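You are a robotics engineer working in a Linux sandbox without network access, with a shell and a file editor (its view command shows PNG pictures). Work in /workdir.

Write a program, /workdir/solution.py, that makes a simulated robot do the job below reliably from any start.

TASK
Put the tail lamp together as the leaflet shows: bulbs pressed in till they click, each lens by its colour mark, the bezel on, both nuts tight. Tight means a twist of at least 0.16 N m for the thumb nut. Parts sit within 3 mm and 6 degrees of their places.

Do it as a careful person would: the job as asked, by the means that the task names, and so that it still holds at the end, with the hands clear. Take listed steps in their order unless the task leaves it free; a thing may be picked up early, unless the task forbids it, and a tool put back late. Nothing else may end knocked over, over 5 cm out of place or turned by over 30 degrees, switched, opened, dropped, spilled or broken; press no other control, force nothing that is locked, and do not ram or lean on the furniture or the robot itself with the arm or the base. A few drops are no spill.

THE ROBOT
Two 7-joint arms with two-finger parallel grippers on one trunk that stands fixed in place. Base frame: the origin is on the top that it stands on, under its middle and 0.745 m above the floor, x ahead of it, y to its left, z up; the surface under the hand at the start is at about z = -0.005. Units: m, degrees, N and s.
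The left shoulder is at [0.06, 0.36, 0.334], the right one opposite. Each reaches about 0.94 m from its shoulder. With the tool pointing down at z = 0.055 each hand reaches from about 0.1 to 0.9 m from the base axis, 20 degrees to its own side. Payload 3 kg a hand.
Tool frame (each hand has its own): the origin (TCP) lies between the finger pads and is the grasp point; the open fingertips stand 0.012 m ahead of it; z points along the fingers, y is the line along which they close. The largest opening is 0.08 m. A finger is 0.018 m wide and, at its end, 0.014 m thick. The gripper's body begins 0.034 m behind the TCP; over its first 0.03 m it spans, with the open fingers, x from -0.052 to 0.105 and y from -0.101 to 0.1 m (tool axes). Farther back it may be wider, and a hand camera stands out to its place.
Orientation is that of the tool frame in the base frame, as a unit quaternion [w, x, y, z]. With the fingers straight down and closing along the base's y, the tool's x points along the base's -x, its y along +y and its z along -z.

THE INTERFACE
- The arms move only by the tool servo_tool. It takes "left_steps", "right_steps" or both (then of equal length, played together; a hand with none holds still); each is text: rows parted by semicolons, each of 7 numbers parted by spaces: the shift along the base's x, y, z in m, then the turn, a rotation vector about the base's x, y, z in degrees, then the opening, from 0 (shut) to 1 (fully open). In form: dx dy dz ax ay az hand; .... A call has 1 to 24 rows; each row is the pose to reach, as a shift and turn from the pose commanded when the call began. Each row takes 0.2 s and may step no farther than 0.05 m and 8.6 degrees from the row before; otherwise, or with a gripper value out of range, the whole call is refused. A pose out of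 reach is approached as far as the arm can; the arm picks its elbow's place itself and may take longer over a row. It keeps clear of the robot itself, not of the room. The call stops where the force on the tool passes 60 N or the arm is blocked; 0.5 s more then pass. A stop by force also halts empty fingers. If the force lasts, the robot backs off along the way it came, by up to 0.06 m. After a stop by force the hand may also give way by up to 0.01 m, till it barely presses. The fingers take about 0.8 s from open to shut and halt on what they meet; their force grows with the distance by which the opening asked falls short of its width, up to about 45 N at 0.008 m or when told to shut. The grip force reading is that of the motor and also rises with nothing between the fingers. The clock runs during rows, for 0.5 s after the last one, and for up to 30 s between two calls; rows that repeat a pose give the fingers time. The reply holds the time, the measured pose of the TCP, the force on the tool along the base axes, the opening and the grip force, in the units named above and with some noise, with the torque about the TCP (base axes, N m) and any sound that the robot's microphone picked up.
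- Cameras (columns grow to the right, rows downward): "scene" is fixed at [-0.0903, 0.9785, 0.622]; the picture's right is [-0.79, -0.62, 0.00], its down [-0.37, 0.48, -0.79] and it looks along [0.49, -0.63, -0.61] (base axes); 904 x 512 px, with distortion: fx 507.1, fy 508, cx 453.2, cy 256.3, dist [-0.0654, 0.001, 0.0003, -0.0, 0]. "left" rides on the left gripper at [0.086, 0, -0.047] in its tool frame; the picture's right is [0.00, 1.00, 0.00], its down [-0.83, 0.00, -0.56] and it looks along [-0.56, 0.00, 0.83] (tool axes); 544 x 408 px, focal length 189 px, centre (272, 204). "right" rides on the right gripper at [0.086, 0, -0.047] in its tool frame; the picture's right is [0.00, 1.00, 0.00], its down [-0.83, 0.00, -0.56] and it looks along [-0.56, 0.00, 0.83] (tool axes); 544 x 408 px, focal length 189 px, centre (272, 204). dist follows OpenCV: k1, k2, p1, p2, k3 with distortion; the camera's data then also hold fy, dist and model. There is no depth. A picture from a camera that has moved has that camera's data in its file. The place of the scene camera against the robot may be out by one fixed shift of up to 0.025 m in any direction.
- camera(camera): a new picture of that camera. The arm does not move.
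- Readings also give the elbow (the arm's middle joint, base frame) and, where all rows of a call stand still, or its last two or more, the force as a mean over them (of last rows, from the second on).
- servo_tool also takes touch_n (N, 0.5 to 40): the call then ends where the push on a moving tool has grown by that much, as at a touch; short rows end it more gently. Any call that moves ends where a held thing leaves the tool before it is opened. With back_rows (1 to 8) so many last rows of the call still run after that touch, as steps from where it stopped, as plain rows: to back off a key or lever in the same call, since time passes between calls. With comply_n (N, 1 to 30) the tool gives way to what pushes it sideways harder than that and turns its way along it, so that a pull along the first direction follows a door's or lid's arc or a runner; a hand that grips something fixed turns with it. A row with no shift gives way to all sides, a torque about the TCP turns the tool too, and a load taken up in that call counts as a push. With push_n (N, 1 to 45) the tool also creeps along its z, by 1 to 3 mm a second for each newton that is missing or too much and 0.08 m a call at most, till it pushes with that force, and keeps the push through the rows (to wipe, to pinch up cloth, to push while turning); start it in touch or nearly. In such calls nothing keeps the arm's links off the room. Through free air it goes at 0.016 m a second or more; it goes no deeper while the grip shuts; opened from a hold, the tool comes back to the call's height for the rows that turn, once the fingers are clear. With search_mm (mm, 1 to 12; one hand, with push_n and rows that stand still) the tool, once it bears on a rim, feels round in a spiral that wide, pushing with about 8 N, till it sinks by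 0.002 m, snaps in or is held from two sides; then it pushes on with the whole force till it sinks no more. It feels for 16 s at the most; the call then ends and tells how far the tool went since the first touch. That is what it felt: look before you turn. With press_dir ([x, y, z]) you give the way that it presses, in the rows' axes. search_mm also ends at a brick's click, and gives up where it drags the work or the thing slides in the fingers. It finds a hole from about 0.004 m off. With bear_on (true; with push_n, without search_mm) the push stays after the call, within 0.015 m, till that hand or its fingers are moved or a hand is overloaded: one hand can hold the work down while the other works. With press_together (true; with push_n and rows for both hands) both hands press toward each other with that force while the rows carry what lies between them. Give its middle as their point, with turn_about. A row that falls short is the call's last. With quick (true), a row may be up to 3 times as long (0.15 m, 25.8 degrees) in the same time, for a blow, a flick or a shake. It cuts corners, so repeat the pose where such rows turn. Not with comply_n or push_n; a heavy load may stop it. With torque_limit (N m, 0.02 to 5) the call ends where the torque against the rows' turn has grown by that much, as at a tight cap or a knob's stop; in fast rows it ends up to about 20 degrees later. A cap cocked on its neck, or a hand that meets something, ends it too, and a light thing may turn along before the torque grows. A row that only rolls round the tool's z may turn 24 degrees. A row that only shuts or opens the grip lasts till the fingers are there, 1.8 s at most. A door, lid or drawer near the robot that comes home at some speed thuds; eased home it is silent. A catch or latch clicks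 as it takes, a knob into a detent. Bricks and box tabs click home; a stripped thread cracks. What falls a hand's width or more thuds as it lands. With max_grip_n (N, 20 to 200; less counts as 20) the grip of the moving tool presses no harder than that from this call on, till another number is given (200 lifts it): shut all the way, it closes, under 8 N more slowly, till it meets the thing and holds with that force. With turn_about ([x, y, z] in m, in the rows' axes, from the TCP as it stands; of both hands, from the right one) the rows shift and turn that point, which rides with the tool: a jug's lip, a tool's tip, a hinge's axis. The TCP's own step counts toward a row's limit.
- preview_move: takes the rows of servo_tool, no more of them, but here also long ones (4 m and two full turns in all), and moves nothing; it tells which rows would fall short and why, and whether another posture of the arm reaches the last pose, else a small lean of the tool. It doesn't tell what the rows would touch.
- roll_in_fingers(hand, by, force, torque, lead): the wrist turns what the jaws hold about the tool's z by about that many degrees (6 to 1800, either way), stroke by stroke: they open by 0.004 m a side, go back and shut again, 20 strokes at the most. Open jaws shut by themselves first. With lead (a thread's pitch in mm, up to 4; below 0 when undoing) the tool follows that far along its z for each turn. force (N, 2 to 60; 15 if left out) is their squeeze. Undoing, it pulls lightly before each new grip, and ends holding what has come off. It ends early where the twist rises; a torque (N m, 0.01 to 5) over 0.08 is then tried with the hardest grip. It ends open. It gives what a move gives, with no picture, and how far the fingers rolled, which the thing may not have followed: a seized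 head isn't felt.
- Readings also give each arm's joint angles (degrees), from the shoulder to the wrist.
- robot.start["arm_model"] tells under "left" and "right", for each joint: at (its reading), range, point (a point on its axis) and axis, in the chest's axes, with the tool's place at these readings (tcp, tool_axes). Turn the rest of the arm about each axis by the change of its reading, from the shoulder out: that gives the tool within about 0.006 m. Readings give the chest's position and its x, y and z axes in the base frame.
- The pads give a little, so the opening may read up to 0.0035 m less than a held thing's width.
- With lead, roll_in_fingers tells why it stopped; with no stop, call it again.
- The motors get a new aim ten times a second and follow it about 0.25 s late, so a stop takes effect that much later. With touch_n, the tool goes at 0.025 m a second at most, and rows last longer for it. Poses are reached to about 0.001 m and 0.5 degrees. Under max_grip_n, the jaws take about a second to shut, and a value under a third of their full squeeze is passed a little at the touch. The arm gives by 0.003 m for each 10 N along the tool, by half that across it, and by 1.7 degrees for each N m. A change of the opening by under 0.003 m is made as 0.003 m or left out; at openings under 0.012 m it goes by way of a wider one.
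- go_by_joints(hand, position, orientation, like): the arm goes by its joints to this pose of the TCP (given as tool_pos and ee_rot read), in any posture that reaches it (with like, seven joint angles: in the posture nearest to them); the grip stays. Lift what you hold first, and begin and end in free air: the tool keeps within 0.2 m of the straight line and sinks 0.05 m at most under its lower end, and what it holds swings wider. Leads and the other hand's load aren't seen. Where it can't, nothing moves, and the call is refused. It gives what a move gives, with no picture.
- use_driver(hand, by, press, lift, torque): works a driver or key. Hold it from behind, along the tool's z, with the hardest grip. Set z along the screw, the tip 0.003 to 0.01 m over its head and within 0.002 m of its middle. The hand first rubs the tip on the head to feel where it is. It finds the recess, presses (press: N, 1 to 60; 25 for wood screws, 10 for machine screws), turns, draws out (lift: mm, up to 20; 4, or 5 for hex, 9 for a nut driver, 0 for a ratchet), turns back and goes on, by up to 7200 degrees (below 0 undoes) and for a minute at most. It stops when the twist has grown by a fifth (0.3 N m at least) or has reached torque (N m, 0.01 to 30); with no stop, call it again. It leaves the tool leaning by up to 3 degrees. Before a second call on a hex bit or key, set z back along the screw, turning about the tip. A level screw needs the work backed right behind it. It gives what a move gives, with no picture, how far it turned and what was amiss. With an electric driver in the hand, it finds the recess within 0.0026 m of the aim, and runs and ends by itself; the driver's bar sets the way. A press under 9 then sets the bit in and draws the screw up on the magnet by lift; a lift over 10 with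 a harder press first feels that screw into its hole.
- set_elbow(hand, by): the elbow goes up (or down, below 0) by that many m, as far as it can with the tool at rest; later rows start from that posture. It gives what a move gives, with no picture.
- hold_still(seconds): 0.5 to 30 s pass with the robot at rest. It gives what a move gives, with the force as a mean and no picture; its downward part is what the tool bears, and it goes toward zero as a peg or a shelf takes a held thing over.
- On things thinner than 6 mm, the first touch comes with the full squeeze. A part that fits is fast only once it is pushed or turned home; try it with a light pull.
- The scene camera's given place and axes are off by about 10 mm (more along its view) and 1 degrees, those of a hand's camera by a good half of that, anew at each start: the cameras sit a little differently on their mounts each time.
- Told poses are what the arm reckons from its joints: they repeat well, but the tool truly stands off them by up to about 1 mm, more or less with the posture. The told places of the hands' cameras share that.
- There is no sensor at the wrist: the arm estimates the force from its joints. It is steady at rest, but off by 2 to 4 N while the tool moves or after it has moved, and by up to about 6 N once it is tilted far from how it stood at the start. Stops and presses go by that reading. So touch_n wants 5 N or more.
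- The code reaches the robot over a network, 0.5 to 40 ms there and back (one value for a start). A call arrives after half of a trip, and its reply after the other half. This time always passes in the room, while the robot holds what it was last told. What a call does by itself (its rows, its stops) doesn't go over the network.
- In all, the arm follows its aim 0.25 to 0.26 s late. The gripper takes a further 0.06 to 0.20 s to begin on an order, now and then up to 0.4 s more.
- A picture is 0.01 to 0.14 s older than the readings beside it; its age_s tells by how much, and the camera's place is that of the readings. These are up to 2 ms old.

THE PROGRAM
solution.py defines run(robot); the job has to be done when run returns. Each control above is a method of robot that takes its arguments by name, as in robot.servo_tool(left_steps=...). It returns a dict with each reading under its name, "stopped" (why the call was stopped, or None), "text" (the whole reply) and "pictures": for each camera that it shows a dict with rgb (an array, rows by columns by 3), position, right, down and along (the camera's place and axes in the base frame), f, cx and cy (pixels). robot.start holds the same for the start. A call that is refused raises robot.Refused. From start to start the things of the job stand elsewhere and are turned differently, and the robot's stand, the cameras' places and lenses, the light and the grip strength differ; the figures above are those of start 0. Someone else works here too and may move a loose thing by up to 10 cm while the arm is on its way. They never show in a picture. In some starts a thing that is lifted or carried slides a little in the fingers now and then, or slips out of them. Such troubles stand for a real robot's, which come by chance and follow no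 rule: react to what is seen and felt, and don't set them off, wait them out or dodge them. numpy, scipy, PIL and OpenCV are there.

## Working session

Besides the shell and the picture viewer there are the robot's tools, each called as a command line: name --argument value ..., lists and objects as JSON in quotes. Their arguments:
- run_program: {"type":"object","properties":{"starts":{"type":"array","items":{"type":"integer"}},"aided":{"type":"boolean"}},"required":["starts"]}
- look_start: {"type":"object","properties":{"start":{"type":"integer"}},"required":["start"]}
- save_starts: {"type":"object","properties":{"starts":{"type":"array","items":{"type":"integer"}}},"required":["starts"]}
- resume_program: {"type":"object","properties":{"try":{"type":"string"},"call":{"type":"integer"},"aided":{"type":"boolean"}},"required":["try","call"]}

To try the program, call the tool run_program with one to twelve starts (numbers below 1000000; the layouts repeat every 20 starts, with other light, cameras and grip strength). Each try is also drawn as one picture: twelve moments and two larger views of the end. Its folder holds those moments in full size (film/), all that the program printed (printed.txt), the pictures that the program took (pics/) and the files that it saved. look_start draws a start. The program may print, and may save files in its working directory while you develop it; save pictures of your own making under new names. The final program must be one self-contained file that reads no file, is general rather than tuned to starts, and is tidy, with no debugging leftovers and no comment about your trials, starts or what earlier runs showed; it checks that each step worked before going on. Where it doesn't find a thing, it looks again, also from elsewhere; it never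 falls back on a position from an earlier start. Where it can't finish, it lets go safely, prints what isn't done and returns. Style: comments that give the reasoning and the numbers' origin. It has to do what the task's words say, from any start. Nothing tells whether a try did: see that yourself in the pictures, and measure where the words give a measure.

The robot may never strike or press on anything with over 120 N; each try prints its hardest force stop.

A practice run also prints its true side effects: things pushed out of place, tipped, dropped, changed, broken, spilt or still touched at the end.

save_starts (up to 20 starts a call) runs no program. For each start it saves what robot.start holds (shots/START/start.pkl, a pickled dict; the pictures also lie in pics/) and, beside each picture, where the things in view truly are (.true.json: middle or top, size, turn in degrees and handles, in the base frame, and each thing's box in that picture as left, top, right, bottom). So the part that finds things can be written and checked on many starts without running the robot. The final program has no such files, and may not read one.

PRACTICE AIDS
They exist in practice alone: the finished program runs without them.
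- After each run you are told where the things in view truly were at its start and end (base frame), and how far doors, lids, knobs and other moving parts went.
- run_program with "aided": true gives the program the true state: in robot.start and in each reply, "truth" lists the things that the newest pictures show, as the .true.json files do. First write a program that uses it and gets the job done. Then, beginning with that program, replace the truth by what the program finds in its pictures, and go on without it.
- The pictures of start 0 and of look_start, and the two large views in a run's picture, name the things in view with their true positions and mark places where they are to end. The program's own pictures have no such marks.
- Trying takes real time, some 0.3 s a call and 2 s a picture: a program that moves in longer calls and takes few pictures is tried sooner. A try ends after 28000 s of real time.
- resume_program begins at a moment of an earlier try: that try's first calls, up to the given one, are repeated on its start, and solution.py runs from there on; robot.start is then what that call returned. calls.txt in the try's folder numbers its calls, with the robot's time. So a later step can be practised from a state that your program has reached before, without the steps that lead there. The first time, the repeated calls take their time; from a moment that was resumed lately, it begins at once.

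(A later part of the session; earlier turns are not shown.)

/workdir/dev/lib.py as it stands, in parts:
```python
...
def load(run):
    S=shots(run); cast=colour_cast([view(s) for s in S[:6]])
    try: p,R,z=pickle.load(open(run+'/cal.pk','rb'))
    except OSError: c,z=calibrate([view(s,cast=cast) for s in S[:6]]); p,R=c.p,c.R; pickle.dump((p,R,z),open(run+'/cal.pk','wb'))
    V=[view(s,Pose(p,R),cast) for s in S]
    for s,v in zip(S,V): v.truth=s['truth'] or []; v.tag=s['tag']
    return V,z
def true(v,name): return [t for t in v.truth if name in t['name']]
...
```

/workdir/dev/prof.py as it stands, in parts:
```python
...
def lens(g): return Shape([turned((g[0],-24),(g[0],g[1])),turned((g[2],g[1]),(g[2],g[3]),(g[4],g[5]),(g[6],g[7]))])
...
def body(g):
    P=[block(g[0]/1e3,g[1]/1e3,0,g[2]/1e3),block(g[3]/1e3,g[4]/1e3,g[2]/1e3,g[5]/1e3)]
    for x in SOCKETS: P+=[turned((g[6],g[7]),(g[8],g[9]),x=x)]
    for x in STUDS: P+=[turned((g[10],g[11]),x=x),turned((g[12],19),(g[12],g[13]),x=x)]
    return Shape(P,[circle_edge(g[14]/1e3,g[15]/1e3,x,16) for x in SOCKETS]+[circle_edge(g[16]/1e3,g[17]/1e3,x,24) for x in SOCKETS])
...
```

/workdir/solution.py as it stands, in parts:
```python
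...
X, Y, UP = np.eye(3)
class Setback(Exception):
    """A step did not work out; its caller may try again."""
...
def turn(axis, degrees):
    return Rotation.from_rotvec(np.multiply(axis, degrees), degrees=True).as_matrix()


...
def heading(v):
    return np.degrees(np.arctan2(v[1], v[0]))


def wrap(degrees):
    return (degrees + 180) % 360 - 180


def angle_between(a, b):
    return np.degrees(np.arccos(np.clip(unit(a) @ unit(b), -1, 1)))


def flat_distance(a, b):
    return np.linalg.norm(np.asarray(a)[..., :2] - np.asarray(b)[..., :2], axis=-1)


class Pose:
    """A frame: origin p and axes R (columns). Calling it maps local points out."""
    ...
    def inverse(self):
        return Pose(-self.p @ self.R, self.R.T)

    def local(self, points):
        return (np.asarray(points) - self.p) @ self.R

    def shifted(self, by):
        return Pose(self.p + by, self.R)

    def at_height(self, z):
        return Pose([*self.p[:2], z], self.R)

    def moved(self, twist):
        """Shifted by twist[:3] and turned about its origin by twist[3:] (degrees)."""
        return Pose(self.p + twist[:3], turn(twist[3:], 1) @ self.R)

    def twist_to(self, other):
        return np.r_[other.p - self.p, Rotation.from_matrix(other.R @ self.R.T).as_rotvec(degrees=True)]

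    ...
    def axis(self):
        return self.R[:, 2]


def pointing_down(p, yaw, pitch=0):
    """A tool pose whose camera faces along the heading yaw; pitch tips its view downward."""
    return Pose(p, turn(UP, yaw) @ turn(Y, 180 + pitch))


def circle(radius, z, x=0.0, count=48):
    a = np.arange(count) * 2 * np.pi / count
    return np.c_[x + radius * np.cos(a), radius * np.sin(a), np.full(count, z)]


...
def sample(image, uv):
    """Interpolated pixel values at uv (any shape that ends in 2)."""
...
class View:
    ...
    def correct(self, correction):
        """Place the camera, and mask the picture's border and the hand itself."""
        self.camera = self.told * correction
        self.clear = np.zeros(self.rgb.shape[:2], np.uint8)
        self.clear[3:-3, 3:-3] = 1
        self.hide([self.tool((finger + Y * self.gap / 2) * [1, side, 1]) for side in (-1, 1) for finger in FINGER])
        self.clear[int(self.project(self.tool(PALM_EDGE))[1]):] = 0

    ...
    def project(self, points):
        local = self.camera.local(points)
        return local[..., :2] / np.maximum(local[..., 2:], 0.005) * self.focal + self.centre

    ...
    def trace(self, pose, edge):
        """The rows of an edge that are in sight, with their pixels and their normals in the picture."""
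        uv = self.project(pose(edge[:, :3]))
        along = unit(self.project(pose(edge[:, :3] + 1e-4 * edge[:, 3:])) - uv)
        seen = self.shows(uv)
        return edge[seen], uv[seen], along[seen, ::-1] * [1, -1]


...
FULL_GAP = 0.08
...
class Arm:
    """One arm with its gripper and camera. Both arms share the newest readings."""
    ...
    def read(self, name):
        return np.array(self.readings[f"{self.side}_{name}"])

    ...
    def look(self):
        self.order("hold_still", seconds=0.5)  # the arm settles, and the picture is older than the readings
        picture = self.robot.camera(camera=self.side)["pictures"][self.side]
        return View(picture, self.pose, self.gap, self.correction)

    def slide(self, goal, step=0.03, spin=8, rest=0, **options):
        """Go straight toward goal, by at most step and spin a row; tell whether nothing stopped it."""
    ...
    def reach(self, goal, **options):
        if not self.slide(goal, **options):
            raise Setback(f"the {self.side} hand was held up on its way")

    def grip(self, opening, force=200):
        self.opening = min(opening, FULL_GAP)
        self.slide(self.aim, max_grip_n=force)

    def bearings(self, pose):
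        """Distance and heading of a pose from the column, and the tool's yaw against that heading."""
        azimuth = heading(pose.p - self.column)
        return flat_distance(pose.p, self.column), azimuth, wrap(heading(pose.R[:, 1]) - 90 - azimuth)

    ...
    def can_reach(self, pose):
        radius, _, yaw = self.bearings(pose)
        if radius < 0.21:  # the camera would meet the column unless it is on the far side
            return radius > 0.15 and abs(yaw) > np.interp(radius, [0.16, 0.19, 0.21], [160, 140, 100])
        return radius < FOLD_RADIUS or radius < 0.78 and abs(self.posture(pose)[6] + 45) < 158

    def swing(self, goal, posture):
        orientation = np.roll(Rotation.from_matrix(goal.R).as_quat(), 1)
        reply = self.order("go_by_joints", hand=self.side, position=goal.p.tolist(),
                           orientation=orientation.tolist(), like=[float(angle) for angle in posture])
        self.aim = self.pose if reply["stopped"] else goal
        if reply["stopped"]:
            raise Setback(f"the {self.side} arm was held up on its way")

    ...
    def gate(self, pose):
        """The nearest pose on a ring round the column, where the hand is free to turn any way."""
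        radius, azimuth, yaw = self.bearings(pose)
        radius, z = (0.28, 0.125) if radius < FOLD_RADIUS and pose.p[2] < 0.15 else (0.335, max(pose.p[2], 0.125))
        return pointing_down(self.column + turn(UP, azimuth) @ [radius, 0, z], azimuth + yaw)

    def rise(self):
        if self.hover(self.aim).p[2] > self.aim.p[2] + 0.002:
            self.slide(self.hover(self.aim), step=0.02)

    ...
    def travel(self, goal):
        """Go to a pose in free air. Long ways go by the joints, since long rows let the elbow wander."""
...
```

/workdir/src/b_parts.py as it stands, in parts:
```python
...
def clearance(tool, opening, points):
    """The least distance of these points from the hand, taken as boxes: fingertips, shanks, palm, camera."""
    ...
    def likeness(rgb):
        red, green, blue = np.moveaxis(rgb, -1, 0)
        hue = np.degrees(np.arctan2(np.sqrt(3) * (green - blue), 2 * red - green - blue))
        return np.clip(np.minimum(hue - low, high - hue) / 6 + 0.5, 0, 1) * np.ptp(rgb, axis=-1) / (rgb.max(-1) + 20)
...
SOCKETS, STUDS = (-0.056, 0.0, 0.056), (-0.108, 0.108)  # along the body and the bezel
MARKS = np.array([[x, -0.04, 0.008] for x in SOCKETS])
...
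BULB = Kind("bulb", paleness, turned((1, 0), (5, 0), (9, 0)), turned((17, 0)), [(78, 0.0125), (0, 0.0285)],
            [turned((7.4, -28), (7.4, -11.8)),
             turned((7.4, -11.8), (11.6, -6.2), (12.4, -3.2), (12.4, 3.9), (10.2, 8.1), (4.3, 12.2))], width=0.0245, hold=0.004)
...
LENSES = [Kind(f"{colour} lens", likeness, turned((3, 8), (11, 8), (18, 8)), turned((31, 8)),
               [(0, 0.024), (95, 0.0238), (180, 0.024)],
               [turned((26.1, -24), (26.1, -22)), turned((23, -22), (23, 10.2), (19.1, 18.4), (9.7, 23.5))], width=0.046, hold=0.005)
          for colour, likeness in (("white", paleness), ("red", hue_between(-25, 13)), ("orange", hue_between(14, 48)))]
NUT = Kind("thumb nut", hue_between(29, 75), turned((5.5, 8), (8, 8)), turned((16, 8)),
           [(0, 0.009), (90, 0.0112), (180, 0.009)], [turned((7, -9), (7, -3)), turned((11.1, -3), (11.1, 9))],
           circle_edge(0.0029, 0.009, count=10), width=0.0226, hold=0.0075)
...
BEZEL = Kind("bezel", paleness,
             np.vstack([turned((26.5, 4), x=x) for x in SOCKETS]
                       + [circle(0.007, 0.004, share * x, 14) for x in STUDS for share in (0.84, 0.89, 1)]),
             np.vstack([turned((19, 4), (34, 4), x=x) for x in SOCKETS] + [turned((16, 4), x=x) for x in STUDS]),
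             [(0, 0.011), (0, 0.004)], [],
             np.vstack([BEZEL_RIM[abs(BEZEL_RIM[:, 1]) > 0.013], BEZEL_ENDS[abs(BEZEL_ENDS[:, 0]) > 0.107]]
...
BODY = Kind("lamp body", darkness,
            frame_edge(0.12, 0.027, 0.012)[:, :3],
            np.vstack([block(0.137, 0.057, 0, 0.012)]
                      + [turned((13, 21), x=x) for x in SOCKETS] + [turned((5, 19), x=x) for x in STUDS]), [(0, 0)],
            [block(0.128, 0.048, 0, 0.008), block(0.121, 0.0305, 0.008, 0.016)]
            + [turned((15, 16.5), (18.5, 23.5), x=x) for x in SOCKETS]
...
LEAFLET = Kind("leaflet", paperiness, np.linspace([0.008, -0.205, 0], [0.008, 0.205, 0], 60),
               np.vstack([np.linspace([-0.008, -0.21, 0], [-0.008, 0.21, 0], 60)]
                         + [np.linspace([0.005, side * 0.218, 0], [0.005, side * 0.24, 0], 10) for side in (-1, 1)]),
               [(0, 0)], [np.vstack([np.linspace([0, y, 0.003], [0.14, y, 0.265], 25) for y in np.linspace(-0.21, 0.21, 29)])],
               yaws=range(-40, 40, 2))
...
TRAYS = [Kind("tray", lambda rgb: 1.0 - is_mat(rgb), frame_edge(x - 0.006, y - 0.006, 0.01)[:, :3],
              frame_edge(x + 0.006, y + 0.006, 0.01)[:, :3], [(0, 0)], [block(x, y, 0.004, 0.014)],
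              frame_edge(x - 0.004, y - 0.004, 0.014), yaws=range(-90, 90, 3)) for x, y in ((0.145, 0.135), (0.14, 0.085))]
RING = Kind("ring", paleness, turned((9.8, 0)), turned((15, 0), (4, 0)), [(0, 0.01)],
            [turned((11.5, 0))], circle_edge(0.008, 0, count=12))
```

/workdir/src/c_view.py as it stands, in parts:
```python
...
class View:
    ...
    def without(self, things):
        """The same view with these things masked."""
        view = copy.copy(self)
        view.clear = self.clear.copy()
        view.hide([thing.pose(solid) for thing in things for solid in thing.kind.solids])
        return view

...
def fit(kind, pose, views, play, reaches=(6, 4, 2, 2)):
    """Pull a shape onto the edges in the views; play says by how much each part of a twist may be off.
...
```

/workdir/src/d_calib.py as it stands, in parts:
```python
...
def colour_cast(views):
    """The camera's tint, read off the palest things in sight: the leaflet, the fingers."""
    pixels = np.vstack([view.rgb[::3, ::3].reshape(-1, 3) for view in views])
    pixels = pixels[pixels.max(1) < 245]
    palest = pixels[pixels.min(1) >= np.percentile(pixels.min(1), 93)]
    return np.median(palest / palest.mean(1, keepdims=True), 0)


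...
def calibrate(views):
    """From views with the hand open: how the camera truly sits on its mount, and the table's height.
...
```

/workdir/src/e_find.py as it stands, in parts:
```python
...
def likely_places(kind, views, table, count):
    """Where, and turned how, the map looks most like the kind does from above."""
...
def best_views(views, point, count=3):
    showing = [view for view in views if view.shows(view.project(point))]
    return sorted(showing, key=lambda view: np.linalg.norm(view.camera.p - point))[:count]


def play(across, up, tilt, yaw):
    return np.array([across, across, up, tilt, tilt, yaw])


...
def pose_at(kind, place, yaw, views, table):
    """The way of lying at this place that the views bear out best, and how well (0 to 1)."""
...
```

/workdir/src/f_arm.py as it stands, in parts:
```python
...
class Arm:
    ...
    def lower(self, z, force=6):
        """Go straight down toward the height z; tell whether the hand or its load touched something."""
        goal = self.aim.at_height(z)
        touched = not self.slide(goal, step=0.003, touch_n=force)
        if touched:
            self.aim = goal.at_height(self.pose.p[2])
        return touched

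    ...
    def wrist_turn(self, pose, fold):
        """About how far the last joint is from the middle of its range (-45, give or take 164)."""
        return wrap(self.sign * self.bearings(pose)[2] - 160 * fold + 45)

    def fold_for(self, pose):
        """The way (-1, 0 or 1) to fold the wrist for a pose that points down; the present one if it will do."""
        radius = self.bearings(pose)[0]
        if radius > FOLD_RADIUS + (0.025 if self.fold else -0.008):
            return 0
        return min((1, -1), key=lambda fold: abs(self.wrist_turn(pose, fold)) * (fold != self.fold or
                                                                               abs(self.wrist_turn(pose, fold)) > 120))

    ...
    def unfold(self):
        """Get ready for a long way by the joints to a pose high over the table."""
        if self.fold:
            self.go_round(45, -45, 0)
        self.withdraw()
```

```bash
cd /workdir && cat > src/g_bench.py <<'E'


# ---------------------------------------------------------------- what is known of the table

# How many there are of each part; the large come first, so that no detail of theirs is taken for a small one.
PARTS = {**dict.fromkeys(LENSES, 1), BEZEL: 1, NUT: 2, BULB: 3}
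CREDIBLE = 0.42  # the least share of a shape that pictures have to bear out


@dataclass(eq=False)
class Thing:
    kind: Kind
    pose: Pose

    def carried_by(self, frame):
        return Thing(self.kind, frame * self.pose)

    @property
    def points(self):
        return self.pose(np.vstack(self.kind.solids))

    @property
    def tilt(self):
        return angle_between(self.pose.axis, UP)


class Bench:
    """The table's height and the things on it, as last seen."""

    def __init__(self, table, views):
        self.table = table
        self.loose, self.mounted = [], []  # the mounted parts' poses count from the body
        self.leaflet = self.best_match(LEAFLET, views)
        views = self.unmasked(views)
        self.find_body(views)
        self.trays = [self.best_match(kind, views) for kind in TRAYS]
        self.take_stock(views)

    def unmasked(self, views):
        """The leaflet shows pictures of all the parts, which must not be taken for them."""
        return [view.without([self.leaflet]) for view in views]

    def best_match(self, kind, views):
        for place, yaw, _ in likely_places(kind, views, self.table, 1):
            return Thing(kind, pose_at(kind, place, yaw, views, self.table)[0])
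        raise Setback(f"the {kind.name} is not to be seen")

    def lamp(self, pose=None):
        """The body and the parts on it."""
        return [thing.carried_by(pose or self.body) for thing in (Thing(BODY, Pose()), *self.mounted)]

    def obstacles(self, but=None):
        things = [self.leaflet, *self.trays, *self.rings, *self.loose, *self.lamp()]
        return np.vstack([thing.points for thing in things if thing is not but and thing.kind is not but])

    def fit_body(self, pose, views):
        for reaches in ((6, 4), (2, 2)):
            bare = [view.without(self.lamp(pose)[1:]) for view in best_views(views, pose.p) or views]
            pose, support = fit(BODY, pose, bare, play(0.005, 0.001, 0.3, 3), reaches)
        return pose, support

    def mark_colours(self, pose, views):
        """For each colour mark, how much it is like each lens."""
        marks = []
        for mark in pose(MARKS):
            colours = [sample(view.rgb, view.project(mark + circle(0.002, 0))).mean(0)
                       for view in best_views(views, mark, 6) if pose.local(view.camera.p)[1] < 0.5 * view.camera.p[2]]
            marks.append(np.median(colours, 0) if colours else np.zeros(3))
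        return np.transpose([kind.likeness(np.array(marks)) for kind in LENSES])

    def find_body(self, views):
        """Its shape is the same from both ends; the colour marks, along one side, tell which is which."""
        fits = [self.fit_body(Pose([*place, self.table], turn(UP, yaw)), views)
                for place, yaw, _ in likely_places(BODY, views, self.table, 4)]
        pose, support = max(fits, key=lambda found: found[1], default=(None, 0))
        if support < CREDIBLE:
            raise Setback("the lamp body is not to be seen")
        readings = [(np.trace(colours[:, order]), way, [LENSES[i] for i in order])
                    for way in (pose, pose * Pose(R=turn(UP, 180))) for colours in [self.mark_colours(way, views)]
                    for order in itertools.permutations(range(3))]
        print('marks', np.round([r[0] for r in readings], 2), 'support', round(support, 2))  # dbg
        _, self.body, self.lens_order = max(readings, key=lambda reading: reading[0])

    def follow_body(self, views):
        pose, support = self.fit_body(self.body, views)
        print('  body', round(support, 2), (self.body.twist_to(pose) * [1e3, 1e3, 1e3, 1, 1, 1]).round(1))  # dbg
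        if support < CREDIBLE:
            raise Setback("the lamp body is not where it was")
        self.body = pose

    def sightings(self, kind, views, but=None):
        """Things of this kind in the views, the surest first, apart from where something else is known to be."""
        taken = np.vstack([self.body(np.outer(SOCKETS + STUDS, X))] + [
            thing.pose(thing.kind.inside) for thing in self.loose + self.lamp()[1:] if thing is not but])
        found = [pose_at(kind, place, yaw, views, self.table)
                 for place, yaw, _ in likely_places(kind, views, self.table, 16 if kind.width < 0.03 else 4)
                 if flat_distance(taken, place).min() > 0.01]
        found.sort(key=lambda sighting: -sighting[1])
        print('  sight', kind.name, [(round(float(s), 2), p.p.round(4).tolist(), round(angle_between(p.axis, UP))) for p, s in found if s > 0.3])  # dbg
        return [Thing(kind, pose) for pose, score in found if score > CREDIBLE]

    def take_stock(self, views):
        self.loose = []
        for kind, count in PARTS.items():
            missing = count - sum(thing.kind is kind for thing in self.mounted)
            self.loose += self.sightings(kind, views)[:missing] if missing else []
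        self.rings = self.sightings(RING, views)

    def follow(self, thing, views):
        """Place a loose thing anew; the last view has to show it about where it was."""
        for seen in self.sightings(thing.kind, self.unmasked(views[-1:]), but=thing):
            if flat_distance(seen.pose.p, thing.pose.p) < 0.015:
                thing.pose = seen.pose
                return
        raise Setback(f"the {thing.kind.name} is not where it was")
E
cat > src/h_job.py <<'E'


# ---------------------------------------------------------------- the job

# Where the left hand looks from: azimuth and radius round its column, yaw and pitch.
STATIONS = [(60, 0.38, 0, 25), (25, 0.38, 0, 25), (-10, 0.35, 0, 30), (-45, 0.38, 0, 25), (-62, 0.58, 0, 25), (-50, 0.35, 80, 0)]
SEAT_HEIGHTS = {BULB: 0.044, **dict.fromkeys(LENSES, 0.04), BEZEL: 0.023, NUT: 0.036}


def seat(kind, x=0.0):
    return Thing(kind, Pose([x, 0, SEAT_HEIGHTS[kind]]))


class Fitter:
    def __init__(self, robot):
        readings = dict(robot.start)
        self.left, self.right = Arm(robot, "left", readings), Arm(robot, "right", readings)
        self.bench = None
        self.held = None  # the part in the left hand; its pose counts from the tool

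    # ---- looking round

    def park(self, arm):
        arm.unfold()
        arm.swing(pointing_down(arm.column + turn(UP, 40 * arm.sign) @ [0.4, 0, 0.32], 40 * arm.sign))

    def tour(self, offset=0):
        arm = self.left
        arm.unfold()
        views = []
        for azimuth, radius, yaw, pitch in STATIONS:
            arm.swing(pointing_down(arm.column + turn(UP, azimuth + offset) @ [radius, 0, 0.24], azimuth + yaw, pitch))
            views.append(arm.look().without([self.held.carried_by(arm.pose)] if self.held else []))
        return views

    def get_ready(self):
        for arm in (self.right, self.left):
            arm.slide(arm.aim.at_height(max(arm.aim.p[2], 0.32)))
        self.park(self.right)
        views = self.tour()
        self.left.cast = colour_cast(views)
        for view in views:
            view.rgb /= self.left.cast
        self.left.correction, table = calibrate(views)
        for view in views:
            view.correct(self.left.correction)
        self.bench = Bench(table, views)

    def survey(self, offset=0):
        views = self.bench.unmasked(self.tour(offset))
        self.bench.find_body(views)
        self.bench.take_stock(views)

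    # ---- picking up

    def plan_grasp(self, thing):
        arm, kind = self.left, thing.kind
        obstacles = self.bench.obstacles(but=thing)
        if 45 < thing.tilt < 135:
            ways = [(heading(-thing.pose.axis) + off, abs(off) / 10000) for off in range(-25, 26, 5)]
        elif kind.is_round:
            ways = [(yaw, 0) for yaw in range(0, 360, 10)]
        else:
            ways = [(heading(thing.pose.R[:, 0]) + off, 0) for off in (0, 180)]
        options = []
        for (yaw, cost), spare in itertools.product(ways, (0.016, 0.007)):
            grasp = pointing_down(thing.pose.p + kind.hold * UP, yaw)
            if arm.can_reach(grasp):
                room = min(clearance(grasp, kind.width + spare, obstacles), 0.005)
                strain = abs(arm.wrist_turn(grasp, arm.fold_for(grasp))) / 2e5
                options.append((room + spare / 10 - cost - strain, grasp, kind.width + spare))
        if not options:
            raise Setback(f"the {kind.name} is out of reach")
        print('  grasp', np.round(max(o[0] for o in options) * 1e3, 1), np.round(arm.bearings(max(options, key=lambda o: o[0])[1]), 3))  # dbg
        return max(options, key=lambda option: option[0])[1:]

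    def pick(self, thing):
        arm, kind = self.left, thing.kind
        grasp, opening = self.plan_grasp(thing)
        arm.travel(grasp)
        self.bench.follow(thing, [arm.look()])
        grasp, opening = self.plan_grasp(thing)
        arm.travel(grasp)
        arm.grip(opening)
        if arm.lower(thing.points[:, 2].max() + 0.02):
            raise Setback(f"something is in the way to the {kind.name}")
        before = thing.pose.p
        self.bench.follow(thing, [arm.look()])
        truth(thing)  # dbg
        grasp = grasp.shifted(thing.pose.p - before)
        arm.reach(grasp.at_height(arm.aim.p[2]))
        if arm.lower(grasp.p[2]) and arm.pose.p[2] > grasp.p[2] + 0.002:
            raise Setback(f"the fingers met something beside the {kind.name}")
        arm.grip(0, 30)
        self.held = thing.carried_by(arm.pose.inverse())
        self.held.pose.p[1] = 0
        self.feel_grip()
        arm.rise()
        self.feel_grip()

    def feel_grip(self):
        if abs(self.left.gap - self.held.kind.width) > 0.004:
            raise Setback(f"the {self.held.kind.name} is not properly in the fingers")

    def see_grip(self, view):
        self.feel_grip()
        part = self.held.carried_by(view.tool)
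        pose, support = fit(part.kind, part.pose, [view], play(0.002, 0.002, 4, 4), (8, 5, 3, 2, 2))
        self.held.pose = view.tool.inverse() * pose
        print('  held', round(support, 2), (self.held.pose.p * 1e3).round(1), np.degrees(self.held.pose.axis[:2]).round(1))  # dbg
        truth(Thing(part.kind, pose))  # dbg

    def stand_up(self):
        left, right, kind = self.left, self.right, self.held.kind
        middle = np.array([0.36, 0.05, 0.24])
        left.unfold()
        yaw = -heading(-(pointing_down(middle, 0) * self.held.pose).axis) - 90
        offer = pointing_down((0, 0, 0), yaw)
        left.swing(offer.shifted(middle - offer(self.held.pose.p)))
        left.look()  # dbg
        self.feel_grip()
        down = turn(X, 12) @ -Y
        vice = Pose(middle + 0.024 * down, np.c_[-X, np.cross(down, X), -down])
        standoff = vice.shifted(0.06 * down)
        right.grip(0.028)
        right.swing(standoff, posture=[26, 21, -5, 153, 113, 101, -84])
        right.reach(vice, step=0.005, touch_n=8)
        left.look()  # dbg
        right.grip(0, 25)
        right.look()  # dbg
        left.grip(kind.width + 0.016)
        left.reach(pointing_down(middle - 0.002 * down, -90, -78))
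        left.look()  # dbg
        left.grip(0, 30)
        right.grip(0.028)
        right.reach(standoff, step=0.01)
        right.look()  # dbg
        self.held.pose = Pose([0, 0, 0.002], turn(Y, 180))
        self.park(right)
        left.swing(left.gate(-45, -45, 0).at_height(0.18))

    # ---- mounting

    def tool_over(self, place, yaw):
        tool = pointing_down((0, 0, 0), yaw)
        part = tool * self.held.pose
        skew = 0 if self.held.kind.is_round else wrap(2 * (heading(self.bench.body.R[:, 0]) - heading(part.R[:, 0]))) / 2
        tool = tool.moved(np.r_[0, 0, 0, np.degrees(np.cross(part.axis, UP)) + skew * UP])
        return tool.shifted(self.bench.body(place.pose.p) - tool(self.held.pose.p))

    def line_up(self, place, above):
        arm, bench = self.left, self.bench
        obstacles = bench.obstacles()

        def merit(off):
            tool = self.tool_over(place, heading(bench.body.R[:, 0]) + off)
            return arm.can_reach(tool), min(clearance(tool, FULL_GAP, bench.leaflet.points), 0.02) - abs(arm.wrist_turn(tool, arm.fold_for(tool))) / 2e5
        yaw = heading(bench.body.R[:, 0]) + max((0, 180), key=merit)
        arm.travel(self.tool_over(place, yaw))
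        for _ in range(2):
            view = arm.look()
            self.see_grip(view)
            bench.follow_body([view.without([self.held.carried_by(view.tool)])])
            truth(Thing(BODY, bench.body))  # dbg
            goal = self.tool_over(place, yaw)
            arm.reach(goal.shifted(above * UP), step=0.01)
        return goal

    def mount(self, place):
        arm, kind = self.left, place.kind
        goal = self.line_up(place, {BULB: 0.02, BEZEL: 0.05, NUT: 0.017}.get(kind, 0.047))
        arm.sounds = ""
        arm.look()  # dbg
        arm.lower(goal.p[2] - 0.004)
        short = arm.pose.p[2] - goal.p[2]
        print('  short', round(short * 1e3, 1), 'off', ((arm.pose.p - goal.p)[:2] * 1e3).round(1))  # dbg
        arm.look()  # dbg
        if kind is BULB:
            for push in (20, 30, 42):
                if not arm.sounds:
                    arm.slide(arm.aim, rest=7, push_n=push)
        if kind is NUT:
            self.screw_down(goal)
        arm.grip(kind.width + 0.009)
        self.held = None
        arm.rise()
        self.bench.mounted.append(place)
        self.bench.follow_body([arm.look()])
        truth(place.carried_by(self.bench.body))  # dbg

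    def screw_down(self, goal):
        arm = self.left
        z = arm.aim.p[2]
        for _ in range(40):
            z = max(z - 0.001 * 96 / 360, goal.p[2])
            if not arm.slide(goal.at_height(z).moved(np.r_[0, 0, 0, 0, 0, -48]), spin=12, torque_limit=0.25):
                break
            arm.grip(NUT.width + 0.008)
            arm.reach(goal.at_height(z).moved(np.r_[0, 0, 0, 0, 0, 48]), spin=20)
            arm.grip(0)

    def fit_part(self, place):
        bench = self.bench
        for attempt in range(3):
            try:
                print('==', place.kind.name)  # dbg
                things = [thing for thing in bench.loose if thing.kind is place.kind]
                if not things:
                    raise Setback(f"no {place.kind.name} is to be seen")
                self.pick(things[0])
                bench.loose.remove(things[0])
                if things[0].tilt > 45:
                    self.stand_up()
                self.mount(place)
                return
            except Setback as why:
                print(why)
                if self.held:
                    raise
                self.survey()

    def work(self):
        self.get_ready()
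        places = ([seat(BULB, x) for x in SOCKETS] + [seat(kind, x) for kind, x in zip(self.bench.lens_order, SOCKETS)]
                  + [seat(BEZEL)] + [seat(NUT, x) for x in STUDS])
        for place in places:
            self.fit_part(place)


def run(robot):
    try:
        Fitter(robot).work()
    except Setback as why:
        print(why)
E
cat >> dev/hook.py <<'E'
def truth(thing):
    T=[t for t in TRUTH.get('now') or [] if thing.kind.name in t['name']]
    if T:
        c=thing.pose({BULB:[0,0,-.008],BODY:[0,0,.019]}.get(thing.kind,[0,0,0])); t=min(T,key=lambda t:np.linalg.norm(t['centre']-c))
        print('    truth',t['name'],t['centre'],'err',((c-t['centre'])*1e3).round(1),'tilt',t['tilt'],round(thing.tilt,1),'yaw',t['yaw'],round(heading(thing.pose.R[:,0]),1))
E
cat > dev/build.sh <<'E'
#!/bin/bash
# dev build: sources + hooks
cd /workdir; cat src/*.py dev/hook.py $@ > solution.py; python -m pyflakes solution.py 2>/dev/null; python -c "import ast;ast.parse(open('solution.py').read())"
E
chmod +x dev/build.sh; sed -i 's/\[a-f\]_/[a-z]_/' dev/lib.py; dev/build.sh
cat > /tmp/t.py <<'E'
exec(open('dev/lib.py').read())
for r in sorted(glob.glob('runs/014*'))[:10]:
    V,z=load(r); t=time.time(); b=Bench(z,V[:6]); print(r,round(time.time()-t),round(heading(b.body.R[:,0])),true(V[2],'body')[0]['yaw'],[k.name for k in b.lens_order],len(b.loose),len(b.rings))
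E
python /tmp/t.py | grep -v sight
```

```text
marks [4.95 4.36 4.44 5.57 5.11 6.84 4.5  4.5  4.51 4.55 4.51 4.55] support 0.58
runs/014_start100 8 -58 -58.0 ['orange lens', 'red lens', 'white lens'] 9 3
marks [4.24 4.24 4.32 4.5  4.32 4.5  4.77 4.19 4.12 5.28 4.74 6.47] support 0.71
runs/014_start101 8 146 146.0 ['orange lens', 'red lens', 'white lens'] 9 3
marks [4.76 4.76 4.88 4.87 4.88 4.87 5.04 4.45 4.17 5.4  4.78 6.61] support 0.79
runs/014_start102 8 159 159.0 ['orange lens', 'red lens', 'white lens'] 9 3
marks [5.13 4.52 4.46 5.53 5.08 6.75 4.67 4.67 4.68 4.7  4.68 4.7 ] support 0.69
runs/014_start103 8 -81 -81.0 ['orange lens', 'red lens', 'white lens'] 9 3
marks [5.17 4.66 4.59 5.48 5.13 6.54 4.53 4.53 4.63 4.67 4.63 4.67] support 0.76
runs/014_start104 8 51 51.0 ['orange lens', 'red lens', 'white lens'] 9 3
marks [4.67 4.67 4.75 4.82 4.75 4.82 4.93 4.34 4.36 5.57 5.01 6.82] support 0.75
runs/014_start105 8 -135 -135.0 ['orange lens', 'red lens', 'white lens'] 9 2
marks [5.11 4.57 4.62 5.58 5.25 6.75 4.73 4.73 4.76 4.92 4.76 4.92] support 0.77
runs/014_start106 8 46 46.0 ['orange lens', 'red lens', 'white lens'] 9 3
marks [4.77 4.77 4.74 4.78 4.74 4.78 5.22 4.64 4.45 5.44 4.98 6.55] support 0.7
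runs/014_start107 8 166 166.0 ['orange lens', 'red lens', 'white lens'] 9 3
marks [4.44 4.44 4.51 4.59 4.51 4.59 4.9  4.31 4.38 5.49 5.07 6.76] support 0.68
runs/014_start108 8 152 153.0 ['orange lens', 'red lens', 'white lens'] 9 3
marks [5.25 4.7  4.6  5.59 5.16 6.7  4.55 4.55 4.59 4.69 4.59 4.69] support 0.75
runs/014_start109 8 44 44.0 ['orange lens', 'red lens', 'white lens'] 9 2
```

run_program --starts '[5]' --aided true

```text
start 5: the program ran to its end; ended at 1060 s after 735 calls; force stops 1, the hardest at 60 N; side effects: none; picture: runs/015_start5/film.png
truly, at the start (base frame, m): lamp body middle [0.328, 0.159, 0.014], turned -135.0 degrees; orange lens middle [0.461, 0.455, 0.023], turned -96.0 degrees; red lens middle [0.477, 0.624, 0.023], turned -96.0 degrees; white lens middle [0.479, 0.538, 0.023], turned -96.0 degrees; chrome bezel middle [0.343, -0.086, 0.01], turned -2.0 degrees; pearl bulb middle [0.399, 0.661, 0.01], turned 160.0 degrees; pearl bulb middle [0.366, 0.555, 0.01], turned -10.0 degrees; pearl bulb middle [0.371, 0.514, 0.02], turned -96.0 degrees; thumb nut middle [0.365, 0.451, 0.008], turned -96.0 degrees; thumb nut middle [0.321, -0.16, 0.008], turned -92.0 degrees; tail lamp leaflet middle [0.637, 0.154, 0.128], turned -94.0 degrees; black parts tray middle [0.429, 0.543, 0.002], turned -96.0 degrees; black parts tray middle [0.342, -0.116, 0.002], turned -92.0 degrees
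truly, at the end (base frame, m): lamp body middle [0.327, 0.157, 0.014], turned -135.0 degrees; orange lens middle [0.461, 0.455, 0.023], turned -96.0 degrees; red lens middle [0.536, 0.621, 0.023], turned -95.0 degrees; white lens middle [0.287, 0.117, 0.035], turned 152.0 degrees; chrome bezel middle [0.327, 0.156, 0.018], turned 45.0 degrees; thumb nut middle [0.204, 0.407, 0.007], turned -53.0 degrees; thumb nut middle [0.178, 0.125, 0.004], turned -139.0 degrees; black parts tray middle [0.342, -0.116, 0.002], turned -92.0 degrees; tail lamp leaflet middle [0.637, 0.154, 0.128], turned -94.0 degrees; red t-shirt middle [0.31, -0.363, 0.024], its own corners (two of the hem, then the upper outer ends) [[0.331, -0.376, 0.001], [0.303, -0.359, 0.052], [0.211, -0.352, 0.0], [0.406, -0.369, 0.0]], the middle of its top edge [0.227, -0.268, 0.003], 23% lying open; shallow basket middle [0.313, -0.35, 0.02], turned -6.0 degrees
calls 735 shots 142 cpu 115
```

```bash
cd /workdir; grep -v "^#" runs/015_start5/log.txt | cut -c1-170 | head -70; grep -n "60 N\|blocked\|REFUSED\|reach\|heard" runs/015_start5/log.txt | cut -c1-300 | head
```

```text
marks [4.65 4.65 4.67 4.72 4.67 4.72 4.74 4.19 4.32 5.48 4.99 6.7 ] support 0.6
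  sight white lens [(0.76, [0.4798, 0.5378, 0.025], 0)]
  sight red lens [(0.64, [0.4788, 0.6236, 0.0232], 0)]
  sight orange lens [(0.66, [0.4612, 0.4538, 0.025], 0)]
  sight bezel [(0.64, [0.343, -0.086, 0.0107], 0)]
  sight thumb nut [(0.79, [0.3659, 0.4503, 0.0079], 0), (0.69, [0.3204, -0.161, 0.0077], 0)]
  sight bulb [(0.83, [0.3597, 0.5563, 0.0128], 78), (0.83, [0.372, 0.5132, 0.0291], 0), (0.71, [0.4061, 0.6553, 0.0124], 78), (0.31, [0.4724, 0.6864, 0.0114], 78)]
  sight ring [(0.53, [0.3779, 0.578, 0.0076], 0), (0.51, [0.384, 0.6431, 0.0079], 0)]
== bulb
  grasp -1.7 [  0.358  33.229 -46.302]
  sight bulb [(0.94, [0.3608, 0.5567, 0.0101], 78), (0.56, [0.3878, 0.5031, 0.0098], 78), (0.32, [0.3322, 0.7757, 0.0118], 78)]
  grasp 1.5 [ 0.359 33.186 49.025]
  sight bulb [(0.47, [0.3589, 0.5562, 0.0134], 78)]
    truth pearl bulb [0.366, 0.555, 0.01] err [0.7 1.5 1.7] tilt 78 78.0 yaw -10.0 -178.0
the fingers met something beside the bulb
marks [4.65 4.65 4.68 4.68 4.68 4.68 4.86 4.21 4.07 5.5  4.74 6.8 ] support 0.59
  sight white lens [(0.76, [0.4796, 0.5377, 0.0254], 0)]
  sight red lens [(0.61, [0.4785, 0.6232, 0.0235], 0), (0.41, [0.2454, -0.3913, 0.0221], 95)]
  sight orange lens [(0.66, [0.4612, 0.4539, 0.0252], 0)]
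  sight bezel [(0.66, [0.3431, -0.086, 0.0105], 0)]
  sight thumb nut [(0.77, [0.3211, -0.1617, 0.0065], 0), (0.76, [0.3657, 0.4505, 0.008], 0)]
  sight bulb [(0.82, [0.3719, 0.5132, 0.0295], 0), (0.8, [0.3591, 0.5537, 0.013], 78), (0.75, [0.4061, 0.6552, 0.0128], 78), (0.45, [0.026, 0.2804, 0.0096], 78)]
  sight ring [(0.52, [0.3778, 0.5776, 0.008], 0), (0.51, [0.3839, 0.643, 0.0084], 0)]
== bulb
  grasp 6.6 [  0.347  26.166 -46.166]
  sight bulb [(0.57, [0.3861, 0.5086, 0.0099], 78)]
  grasp -0.8 [   0.358   24.492 -178.725]
something is in the way to the bulb
marks [4.62 4.62 4.67 4.71 4.67 4.71 4.74 4.19 4.35 5.52 5.01 6.73] support 0.59
  sight white lens [(0.78, [0.4798, 0.5379, 0.0249], 0)]
  sight red lens [(0.64, [0.4788, 0.6238, 0.0234], 0), (0.39, [0.245, -0.3911, 0.022], 95)]
  sight orange lens [(0.67, [0.4612, 0.4538, 0.0249], 0)]
  sight bezel [(0.66, [0.3431, -0.0858, 0.0106], 0)]
  sight thumb nut [(0.76, [0.3658, 0.4505, 0.0078], 0), (0.75, [0.3205, -0.1607, 0.0082], 0)]
  sight bulb [(0.85, [0.3718, 0.5127, 0.029], 0), (0.82, [0.359, 0.5539, 0.013], 78), (0.74, [0.4059, 0.6554, 0.0125], 78)]
  sight ring [(0.53, [0.3776, 0.5778, 0.0079], 0), (0.52, [0.3842, 0.6431, 0.0079], 0)]
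== bulb
  grasp 6.6 [  0.347  26.087 -46.087]
  sight bulb [(0.5, [0.3865, 0.5086, 0.0099], 78)]
the bulb is not where it was
marks [4.67 4.67 4.71 4.71 4.71 4.71 4.82 4.19 4.18 5.5  4.84 6.8 ] support 0.6
  sight white lens [(0.74, [0.4796, 0.5378, 0.0251], 0)]
  sight red lens [(0.62, [0.4786, 0.6236, 0.0232], 0), (0.41, [0.2459, -0.3913, 0.0221], 95)]
  sight orange lens [(0.67, [0.4612, 0.4539, 0.0249], 0)]
  sight bezel [(0.64, [0.343, -0.086, 0.0105], 0)]
  sight thumb nut [(0.74, [0.3658, 0.4504, 0.0081], 0), (0.73, [0.321, -0.1617, 0.0062], 0)]
  sight bulb [(0.82, [0.3718, 0.5127, 0.0291], 0), (0.79, [0.359, 0.5538, 0.0129], 78), (0.71, [0.406, 0.6555, 0.0125], 78), (0.41, [0.0263, 0.2802, 0.0098], 78)]
  sight ring [(0.53, [0.3778, 0.5777, 0.0075], 0), (0.51, [0.3838, 0.6433, 0.0083], 0)]
== bulb
  grasp 6.6 [  0.347  26.085 -46.085]
  sight bulb [(0.52, [0.3879, 0.508, 0.0095], 78)]
the bulb is not where it was
marks [4.62 4.62 4.64 4.69 4.64 4.69 4.85 4.21 4.13 5.49 4.79 6.8 ] support 0.59
  sight white lens [(0.78, [0.4798, 0.5377, 0.025], 0)]
  sight red lens [(0.63, [0.4787, 0.6233, 0.0232], 0), (0.43, [0.2458, -0.3916, 0.0222], 95)]
  sight orange lens [(0.67, [0.4612, 0.4537, 0.025], 0)]
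  sight bezel [(0.66, [0.3431, -0.0859, 0.0108], 0)]
  sight thumb nut [(0.77, [0.3658, 0.4504, 0.008], 0), (0.74, [0.3212, -0.1617, 0.0065], 0)]
  sight bulb [(0.85, [0.3719, 0.5127, 0.0291], 0), (0.81, [0.3592, 0.5539, 0.0129], 78), (0.74, [0.4061, 0.6555, 0.0122], 78), (0.49, [0.0266, 0.2804, 0.0094], 78)]
  sight ring [(0.55, [0.3778, 0.578, 0.0079], 0), (0.52, [0.3842, 0.6432, 0.0076], 0)]
== bulb
  grasp 6.6 [  0.347  26.084 -46.084]
  sight bulb [(0.5, [0.3861, 0.5071, 0.01], 78)]
the bulb is not where it was
marks [4.66 4.66 4.65 4.71 4.65 4.71 4.79 4.21 4.31 5.47 4.97 6.71] support 0.59
  sight white lens [(0.75, [0.48, 0.5377, 0.0252], 0)]
  sight red lens [(0.62, [0.4788, 0.6235, 0.0233], 0)]
  sight orange lens [(0.66, [0.4614, 0.4538, 0.0251], 0)]
  sight bezel [(0.63, [0.3429, -0.0859, 0.0106], 0)]
  sight thumb nut [(0.77, [0.3659, 0.4504, 0.0082], 0), (0.76, [0.3211, -0.1618, 0.0061], 0)]
853:#731 t1056.6 servo l left_s=8x[0 0 -0.0003 -0 0 -96 0] torque=0.25 -> [0.2516 0.0804 0.0458] F[2.2 1.4 3.8] Tz-0.21 g0.0011/0.1 q[26 12 24 164 -14 8 -111] stopped in row 8 (left hand): the force on the tool passed i stops so far: 1, the hardest at 60 N
854:#732 t1057.7 servo l left_s=1x[0 0 0 0 0 0 0.4] max_gr=200 -> [0.2516 0.0809 0.0456] F[2.3 0.5 3.4] Tz-0.18 g0.0319/0.0 q[26 12 24 164 -14 8 -111]  stops so far: 1, the hardest at 60 N
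855:#733 t1059.0 servo l left_s=4x[0 0 0.0692 0 0 0 0.4] -> [0.2514 0.0803 0.1155] F[2.2 0.6 1.6] Tz-0.2 g0.0319/0.1 q[16 -8 43 165 23 24 -136]  stops so far: 1, the hardest at 60 N
```

View /workdir/runs/015_start5/film.png

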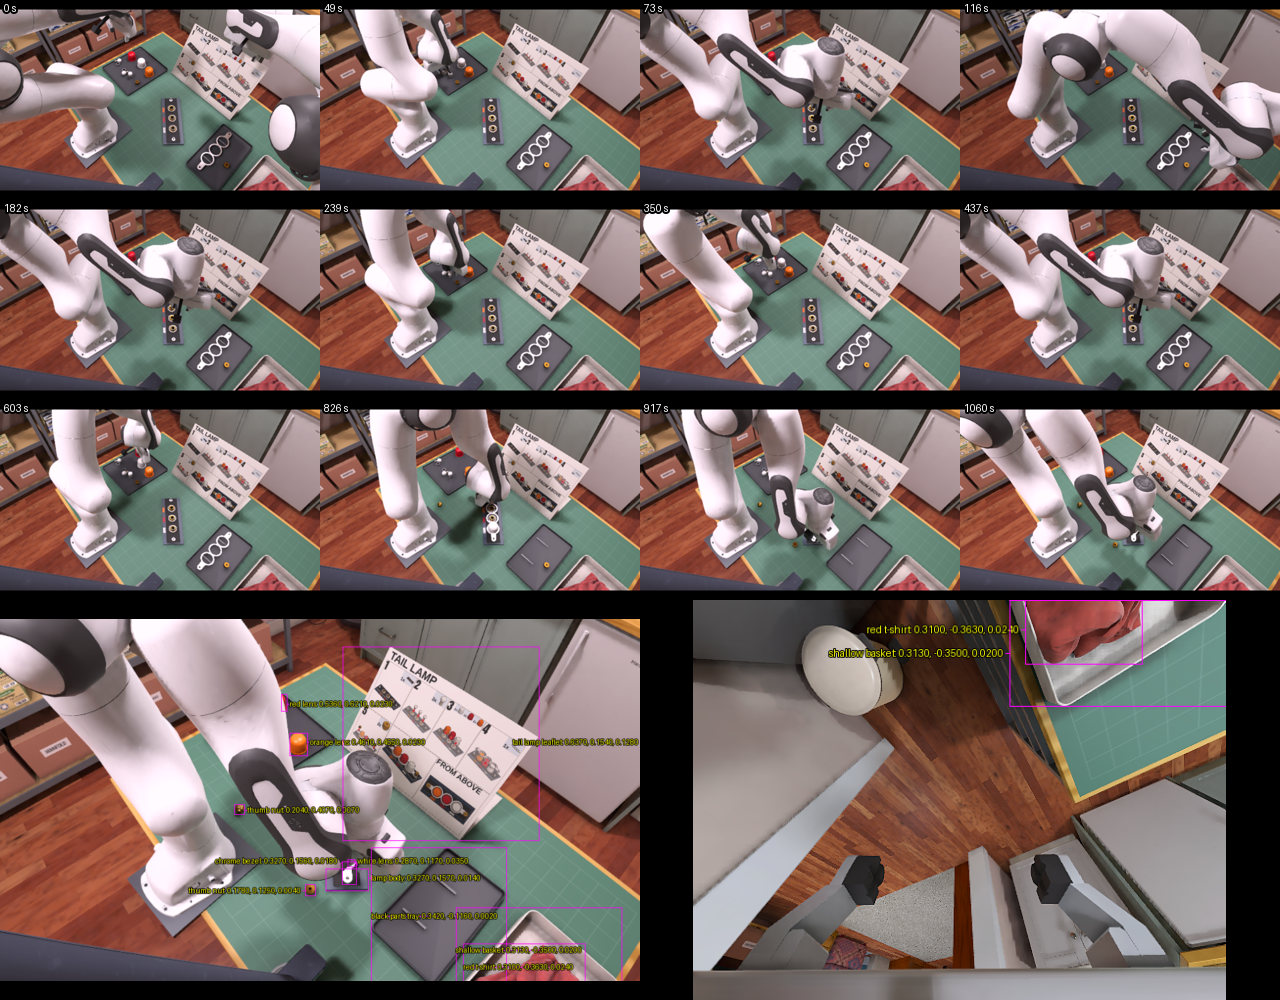

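```bash
cd /workdir && awk '/== orange/{f=1} f' runs/015_start5/log.txt | grep -v "^#" | awk '/^marks/{s=1} /^==/{s=0} !s' | cut -c1-150 | tail -75; grep -n "shot" runs/015_start5/log.txt | wc -l; grep -B3 -A1 "met something\|in the way" runs/015_start5/log.txt | cut -c1-250 | head -12
```

```text
  grasp 6.4 [  0.544  28.577 -78.577]
  sight red lens []
the red lens is not where it was
== red lens
  grasp 6.4 [  0.544  28.608 -78.608]
  sight red lens []
the red lens is not where it was
== white lens
  grasp 6.6 [  0.456  22.942 -42.942]
  sight white lens [(0.87, [0.48, 0.5385, 0.0244], 0)]
  grasp 6.6 [  0.456  23.03  -43.03 ]
  sight white lens [(0.49, [0.4858, 0.5349, 0.0194], 0)]
    truth white lens [0.479, 0.538, 0.023] err [ 6.8 -3.1 -3.6] tilt 0 0.0 yaw -96.0 1.4
  held 0.48 [4.6 0.8 4.9] [-3. -1.]
    truth white lens [0.294, 0.124, 0.113] err [-1.5 -3.2 -3. ] tilt 0 3.2 yaw 150.0 -112.9
  body 0.7 [ 1.4 -0.1  0.1  0.   0.1  0. ]
    truth lamp body [0.328, 0.159, 0.014] err [ 1.5 -1.   0.9] tilt 0 0.3 yaw -135.0 -134.6
  held 0.54 [4.7 0.  5.5] [-0.8 -3.5]
    truth white lens [0.292, 0.121, 0.086] err [-2.2 -2.5 -3.4] tilt 3 3.2 yaw 150.0 -112.9
  body 0.73 [-0.4  0.2 -0.3 -0.  -0.1 -0.1]
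    truth lamp body [0.328, 0.159, 0.014] err [ 1.  -0.9  0.5] tilt 0 0.3 yaw -135.0 -134.7
  short 3.3 off [ 0.6 -0. ]
  body 0.74 [ 0.2 -0.1  0.2  0.1 -0.1  0. ]
    truth white lens [0.289, 0.119, 0.035] err [ 0.8 -1.   0.4] tilt 0 0.4 yaw 152.0 -134.7
== bezel
  grasp 5.6 [   0.528  -57.583 -124.324]
  sight bezel [(0.72, [0.3441, -0.0861, 0.0106], 0)]
  grasp 5.9 [   0.529  -57.507 -124.344]
  sight bezel [(0.75, [0.3439, -0.0857, 0.0103], 0), (0.3, [0.3999, -0.0875, 0.0105], 0)]
    truth chrome bezel [0.343, -0.086, 0.01] err [0.9 0.3 0.3] tilt 0 0.2 yaw -2.0 -1.8
  held 0.85 [-0.3  0.3  5.8] [ 0.1 -0.5]
    truth chrome bezel [0.329, 0.158, 0.109] err [ 0.2 -0.3 -0.1] tilt 0 0.4 yaw 45.0 45.0
  body 0.64 [-0.2 -0.4 -0.7 -0.1  0.2 -0.1]
    truth lamp body [0.328, 0.159, 0.014] err [ 1.1 -1.4  0.1] tilt 0 0.3 yaw -135.0 -134.7
  held 0.84 [-0.3  0.1  5.8] [ 0.1 -0.7]
    truth chrome bezel [0.329, 0.158, 0.068] err [ 0.3 -0.1  0.2] tilt 0 0.2 yaw 45.0 45.4
  body 0.67 [-0.6  0.5 -0.1 -0.2  0.1 -0.1]
    truth lamp body [0.328, 0.159, 0.014] err [ 0.5 -0.8 -0.1] tilt 0 0.2 yaw -135.0 -134.8
  short 0.2 off [ 0.2 -0.1]
  body 0.69 [ 0.7 -0.   0.6 -0.1  0.1  0. ]
    truth chrome bezel [0.328, 0.158, 0.018] err [1.3 0.2 0.5] tilt 0 0.3 yaw 45.0 -134.7
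== thumb nut
  grasp 6.5 [  0.319  16.453 -56.453]
  sight thumb nut [(0.75, [0.367, 0.4506, 0.006], 0)]
  grasp 6.5 [  0.32   16.432 -56.432]
  sight thumb nut [(0.76, [0.366, 0.4512, 0.0078], 0)]
    truth thumb nut [0.365, 0.451, 0.008] err [ 1.   0.2 -0.2] tilt 0 0.0 yaw -96.0 1.5
  held 0.71 [ 1.  -0.1  7.1] [-3.3 -0.1]
    truth thumb nut [0.405, 0.235, 0.108] err [0.4 0.  0.2] tilt 0 3.2 yaw 170.0 -92.7
  body 0.74 [-1.2 -1.1 -0.4 -0.1 -0.   0. ]
    truth lamp body [0.328, 0.159, 0.014] err [ 0.  -1.8  0.1] tilt 0 0.3 yaw -135.0 -134.7
  held 0.71 [ 1.5 -0.1  7.2] [-3.9  0.4]
    truth thumb nut [0.404, 0.233, 0.048] err [ 0.2  0.8 -0.3] tilt 3 0.9 yaw 170.0 -92.8
  body 0.66 [-0.9  0.  -0.1  0.  -0.1 -0.1]
    truth lamp body [0.328, 0.159, 0.014] err [-0.9 -1.8 -0. ] tilt 0 0.2 yaw -135.0 -134.8
  short 11.4 off [ 0.9 -0.1]
  body 0.6 [-0.7 -1.1  0.2 -0.  -0.1 -0.4]
    truth thumb nut [0.204, 0.407, 0.007] err [ 199.  -174.8   24. ] tilt 90 0.1 yaw -53.0 -135.2
== thumb nut
  grasp 6.6 [  0.583 -63.427 -46.573]
  sight thumb nut [(0.74, [0.3213, -0.1613, 0.0059], 0)]
  grasp 6.6 [  0.583 -63.377 -46.623]
  sight thumb nut [(0.87, [0.3221, -0.1587, 0.0101], 0)]
    truth thumb nut [0.321, -0.16, 0.008] err [1.1 1.3 2.1] tilt 0 0.0 yaw -92.0 -0.6
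  held 0.75 [-0.   0.5 10.5] [-3.4 -0. ]
    truth thumb nut [0.248, 0.079, 0.104] err [1.1 0.6 0.7] tilt 0 3.2 yaw -119.0 -25.6
  body 0.78 [ 1.6  0.2  1.2  0.2 -0.2  0.5]
    truth lamp body [0.327, 0.157, 0.014] err [ 0.9 -0.8  1.4] tilt 0 0.2 yaw -135.0 -134.7
  held 0.83 [-0.7  0.4 10.8] [-3.7  0. ]
    truth thumb nut [0.25, 0.079, 0.048] err [1.2 0.3 0.9] tilt 3 0.5 yaw -119.0 -25.7
  body 0.73 [-0.4  0.3 -0.8 -0.1 -0.  -0.2]
    truth lamp body [0.327, 0.157, 0.014] err [ 0.5 -0.5  0.7] tilt 0 0.2 yaw -135.0 -134.9
  short 11.2 off [-0.1 -0.8]
  body 0.72 [ 0.  -0.1 -0.5  0.2 -0.2  0.1]
    truth thumb nut [0.178, 0.125, 0.004] err [ 73.3 -45.4  26.4] tilt 0 0.4 yaw -139.0 -134.8
142
    truth pearl bulb [0.366, 0.555, 0.01] err [0.7 1.5 1.7] tilt 78 78.0 yaw -10.0 -178.0
#33 t51.2 servo l left_s=1x[-0.0019 -0.0005 0 0 0 0 0.51] -> [0.3588 0.5563 0.0431] F[-0.2 -1.2 1.1] Tz-0.09 g0.04/0.0 q[-41 13 5 162 -8 6 54]  
#34 t53.3 servo l left_s=9x[0 0 -0.0256 0 0 0 0.51] touch_=6 -> [0.3588 0.557 0.0277] F[0.1 0.3 1.9] Tz-0.13 g0.04/0.5 q[-39 16 3 160 -9 3 55] stopped in row 8 (left hand): the force on the tool changed  
the fingers met something beside the bulb
#35 t54.8 servo l left_s=5x[0 0 0.0873 0 0 0 0.51] -> [0.3585 0.5559 0.1149] F[-0.2 0.0 0.4] Tz-0.05 g0.04/0.1 q[-44 -4 11 164 3 20 46]  
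--
#61 t91.4 servo l left_s=1x[0.0213 0.0097 -0.01 0 0 0 0.51] -> [0.3862 0.5085 0.1151] F[0.2 -2.0 1.7] Tz-0.17 g0.04/0.3 q[-4 -4 -21 164 -4 20 -176]  
#62 t92.2 servo l left_s=1x[0 0 0 0 0 0 0.51] max_gr=200 -> [0.3862 0.5086 0.115] F[0.2 -1.8 1.7] Tz-0.15 g0.04/0.0 q[-4 -4 -21 164 -5 20 -176]  
#63 t97.6 servo l left_s=24x[0 0 -0.0693 0 0 0 0.51] touch_=6 -> [0.3862 0.5089 0.049] F[-0.4 0.5 1.1] Tz-0.05 g0.04/0.0 q[-9 12 -11 161 17 7 -191] stopped in row 24 (left hand): the force on the tool changed 
something is in the way to the bulb
#64 t99.0 servo l left_s=4x[0 0 0.066 0 0 0 0.51] -> [0.3851 0.509 0.1157] F[0.3 0.8 1.0] Tz-0.2 g0.04/0.1 q[-4 -4 -22 164 -5 20 -175]  
--
```

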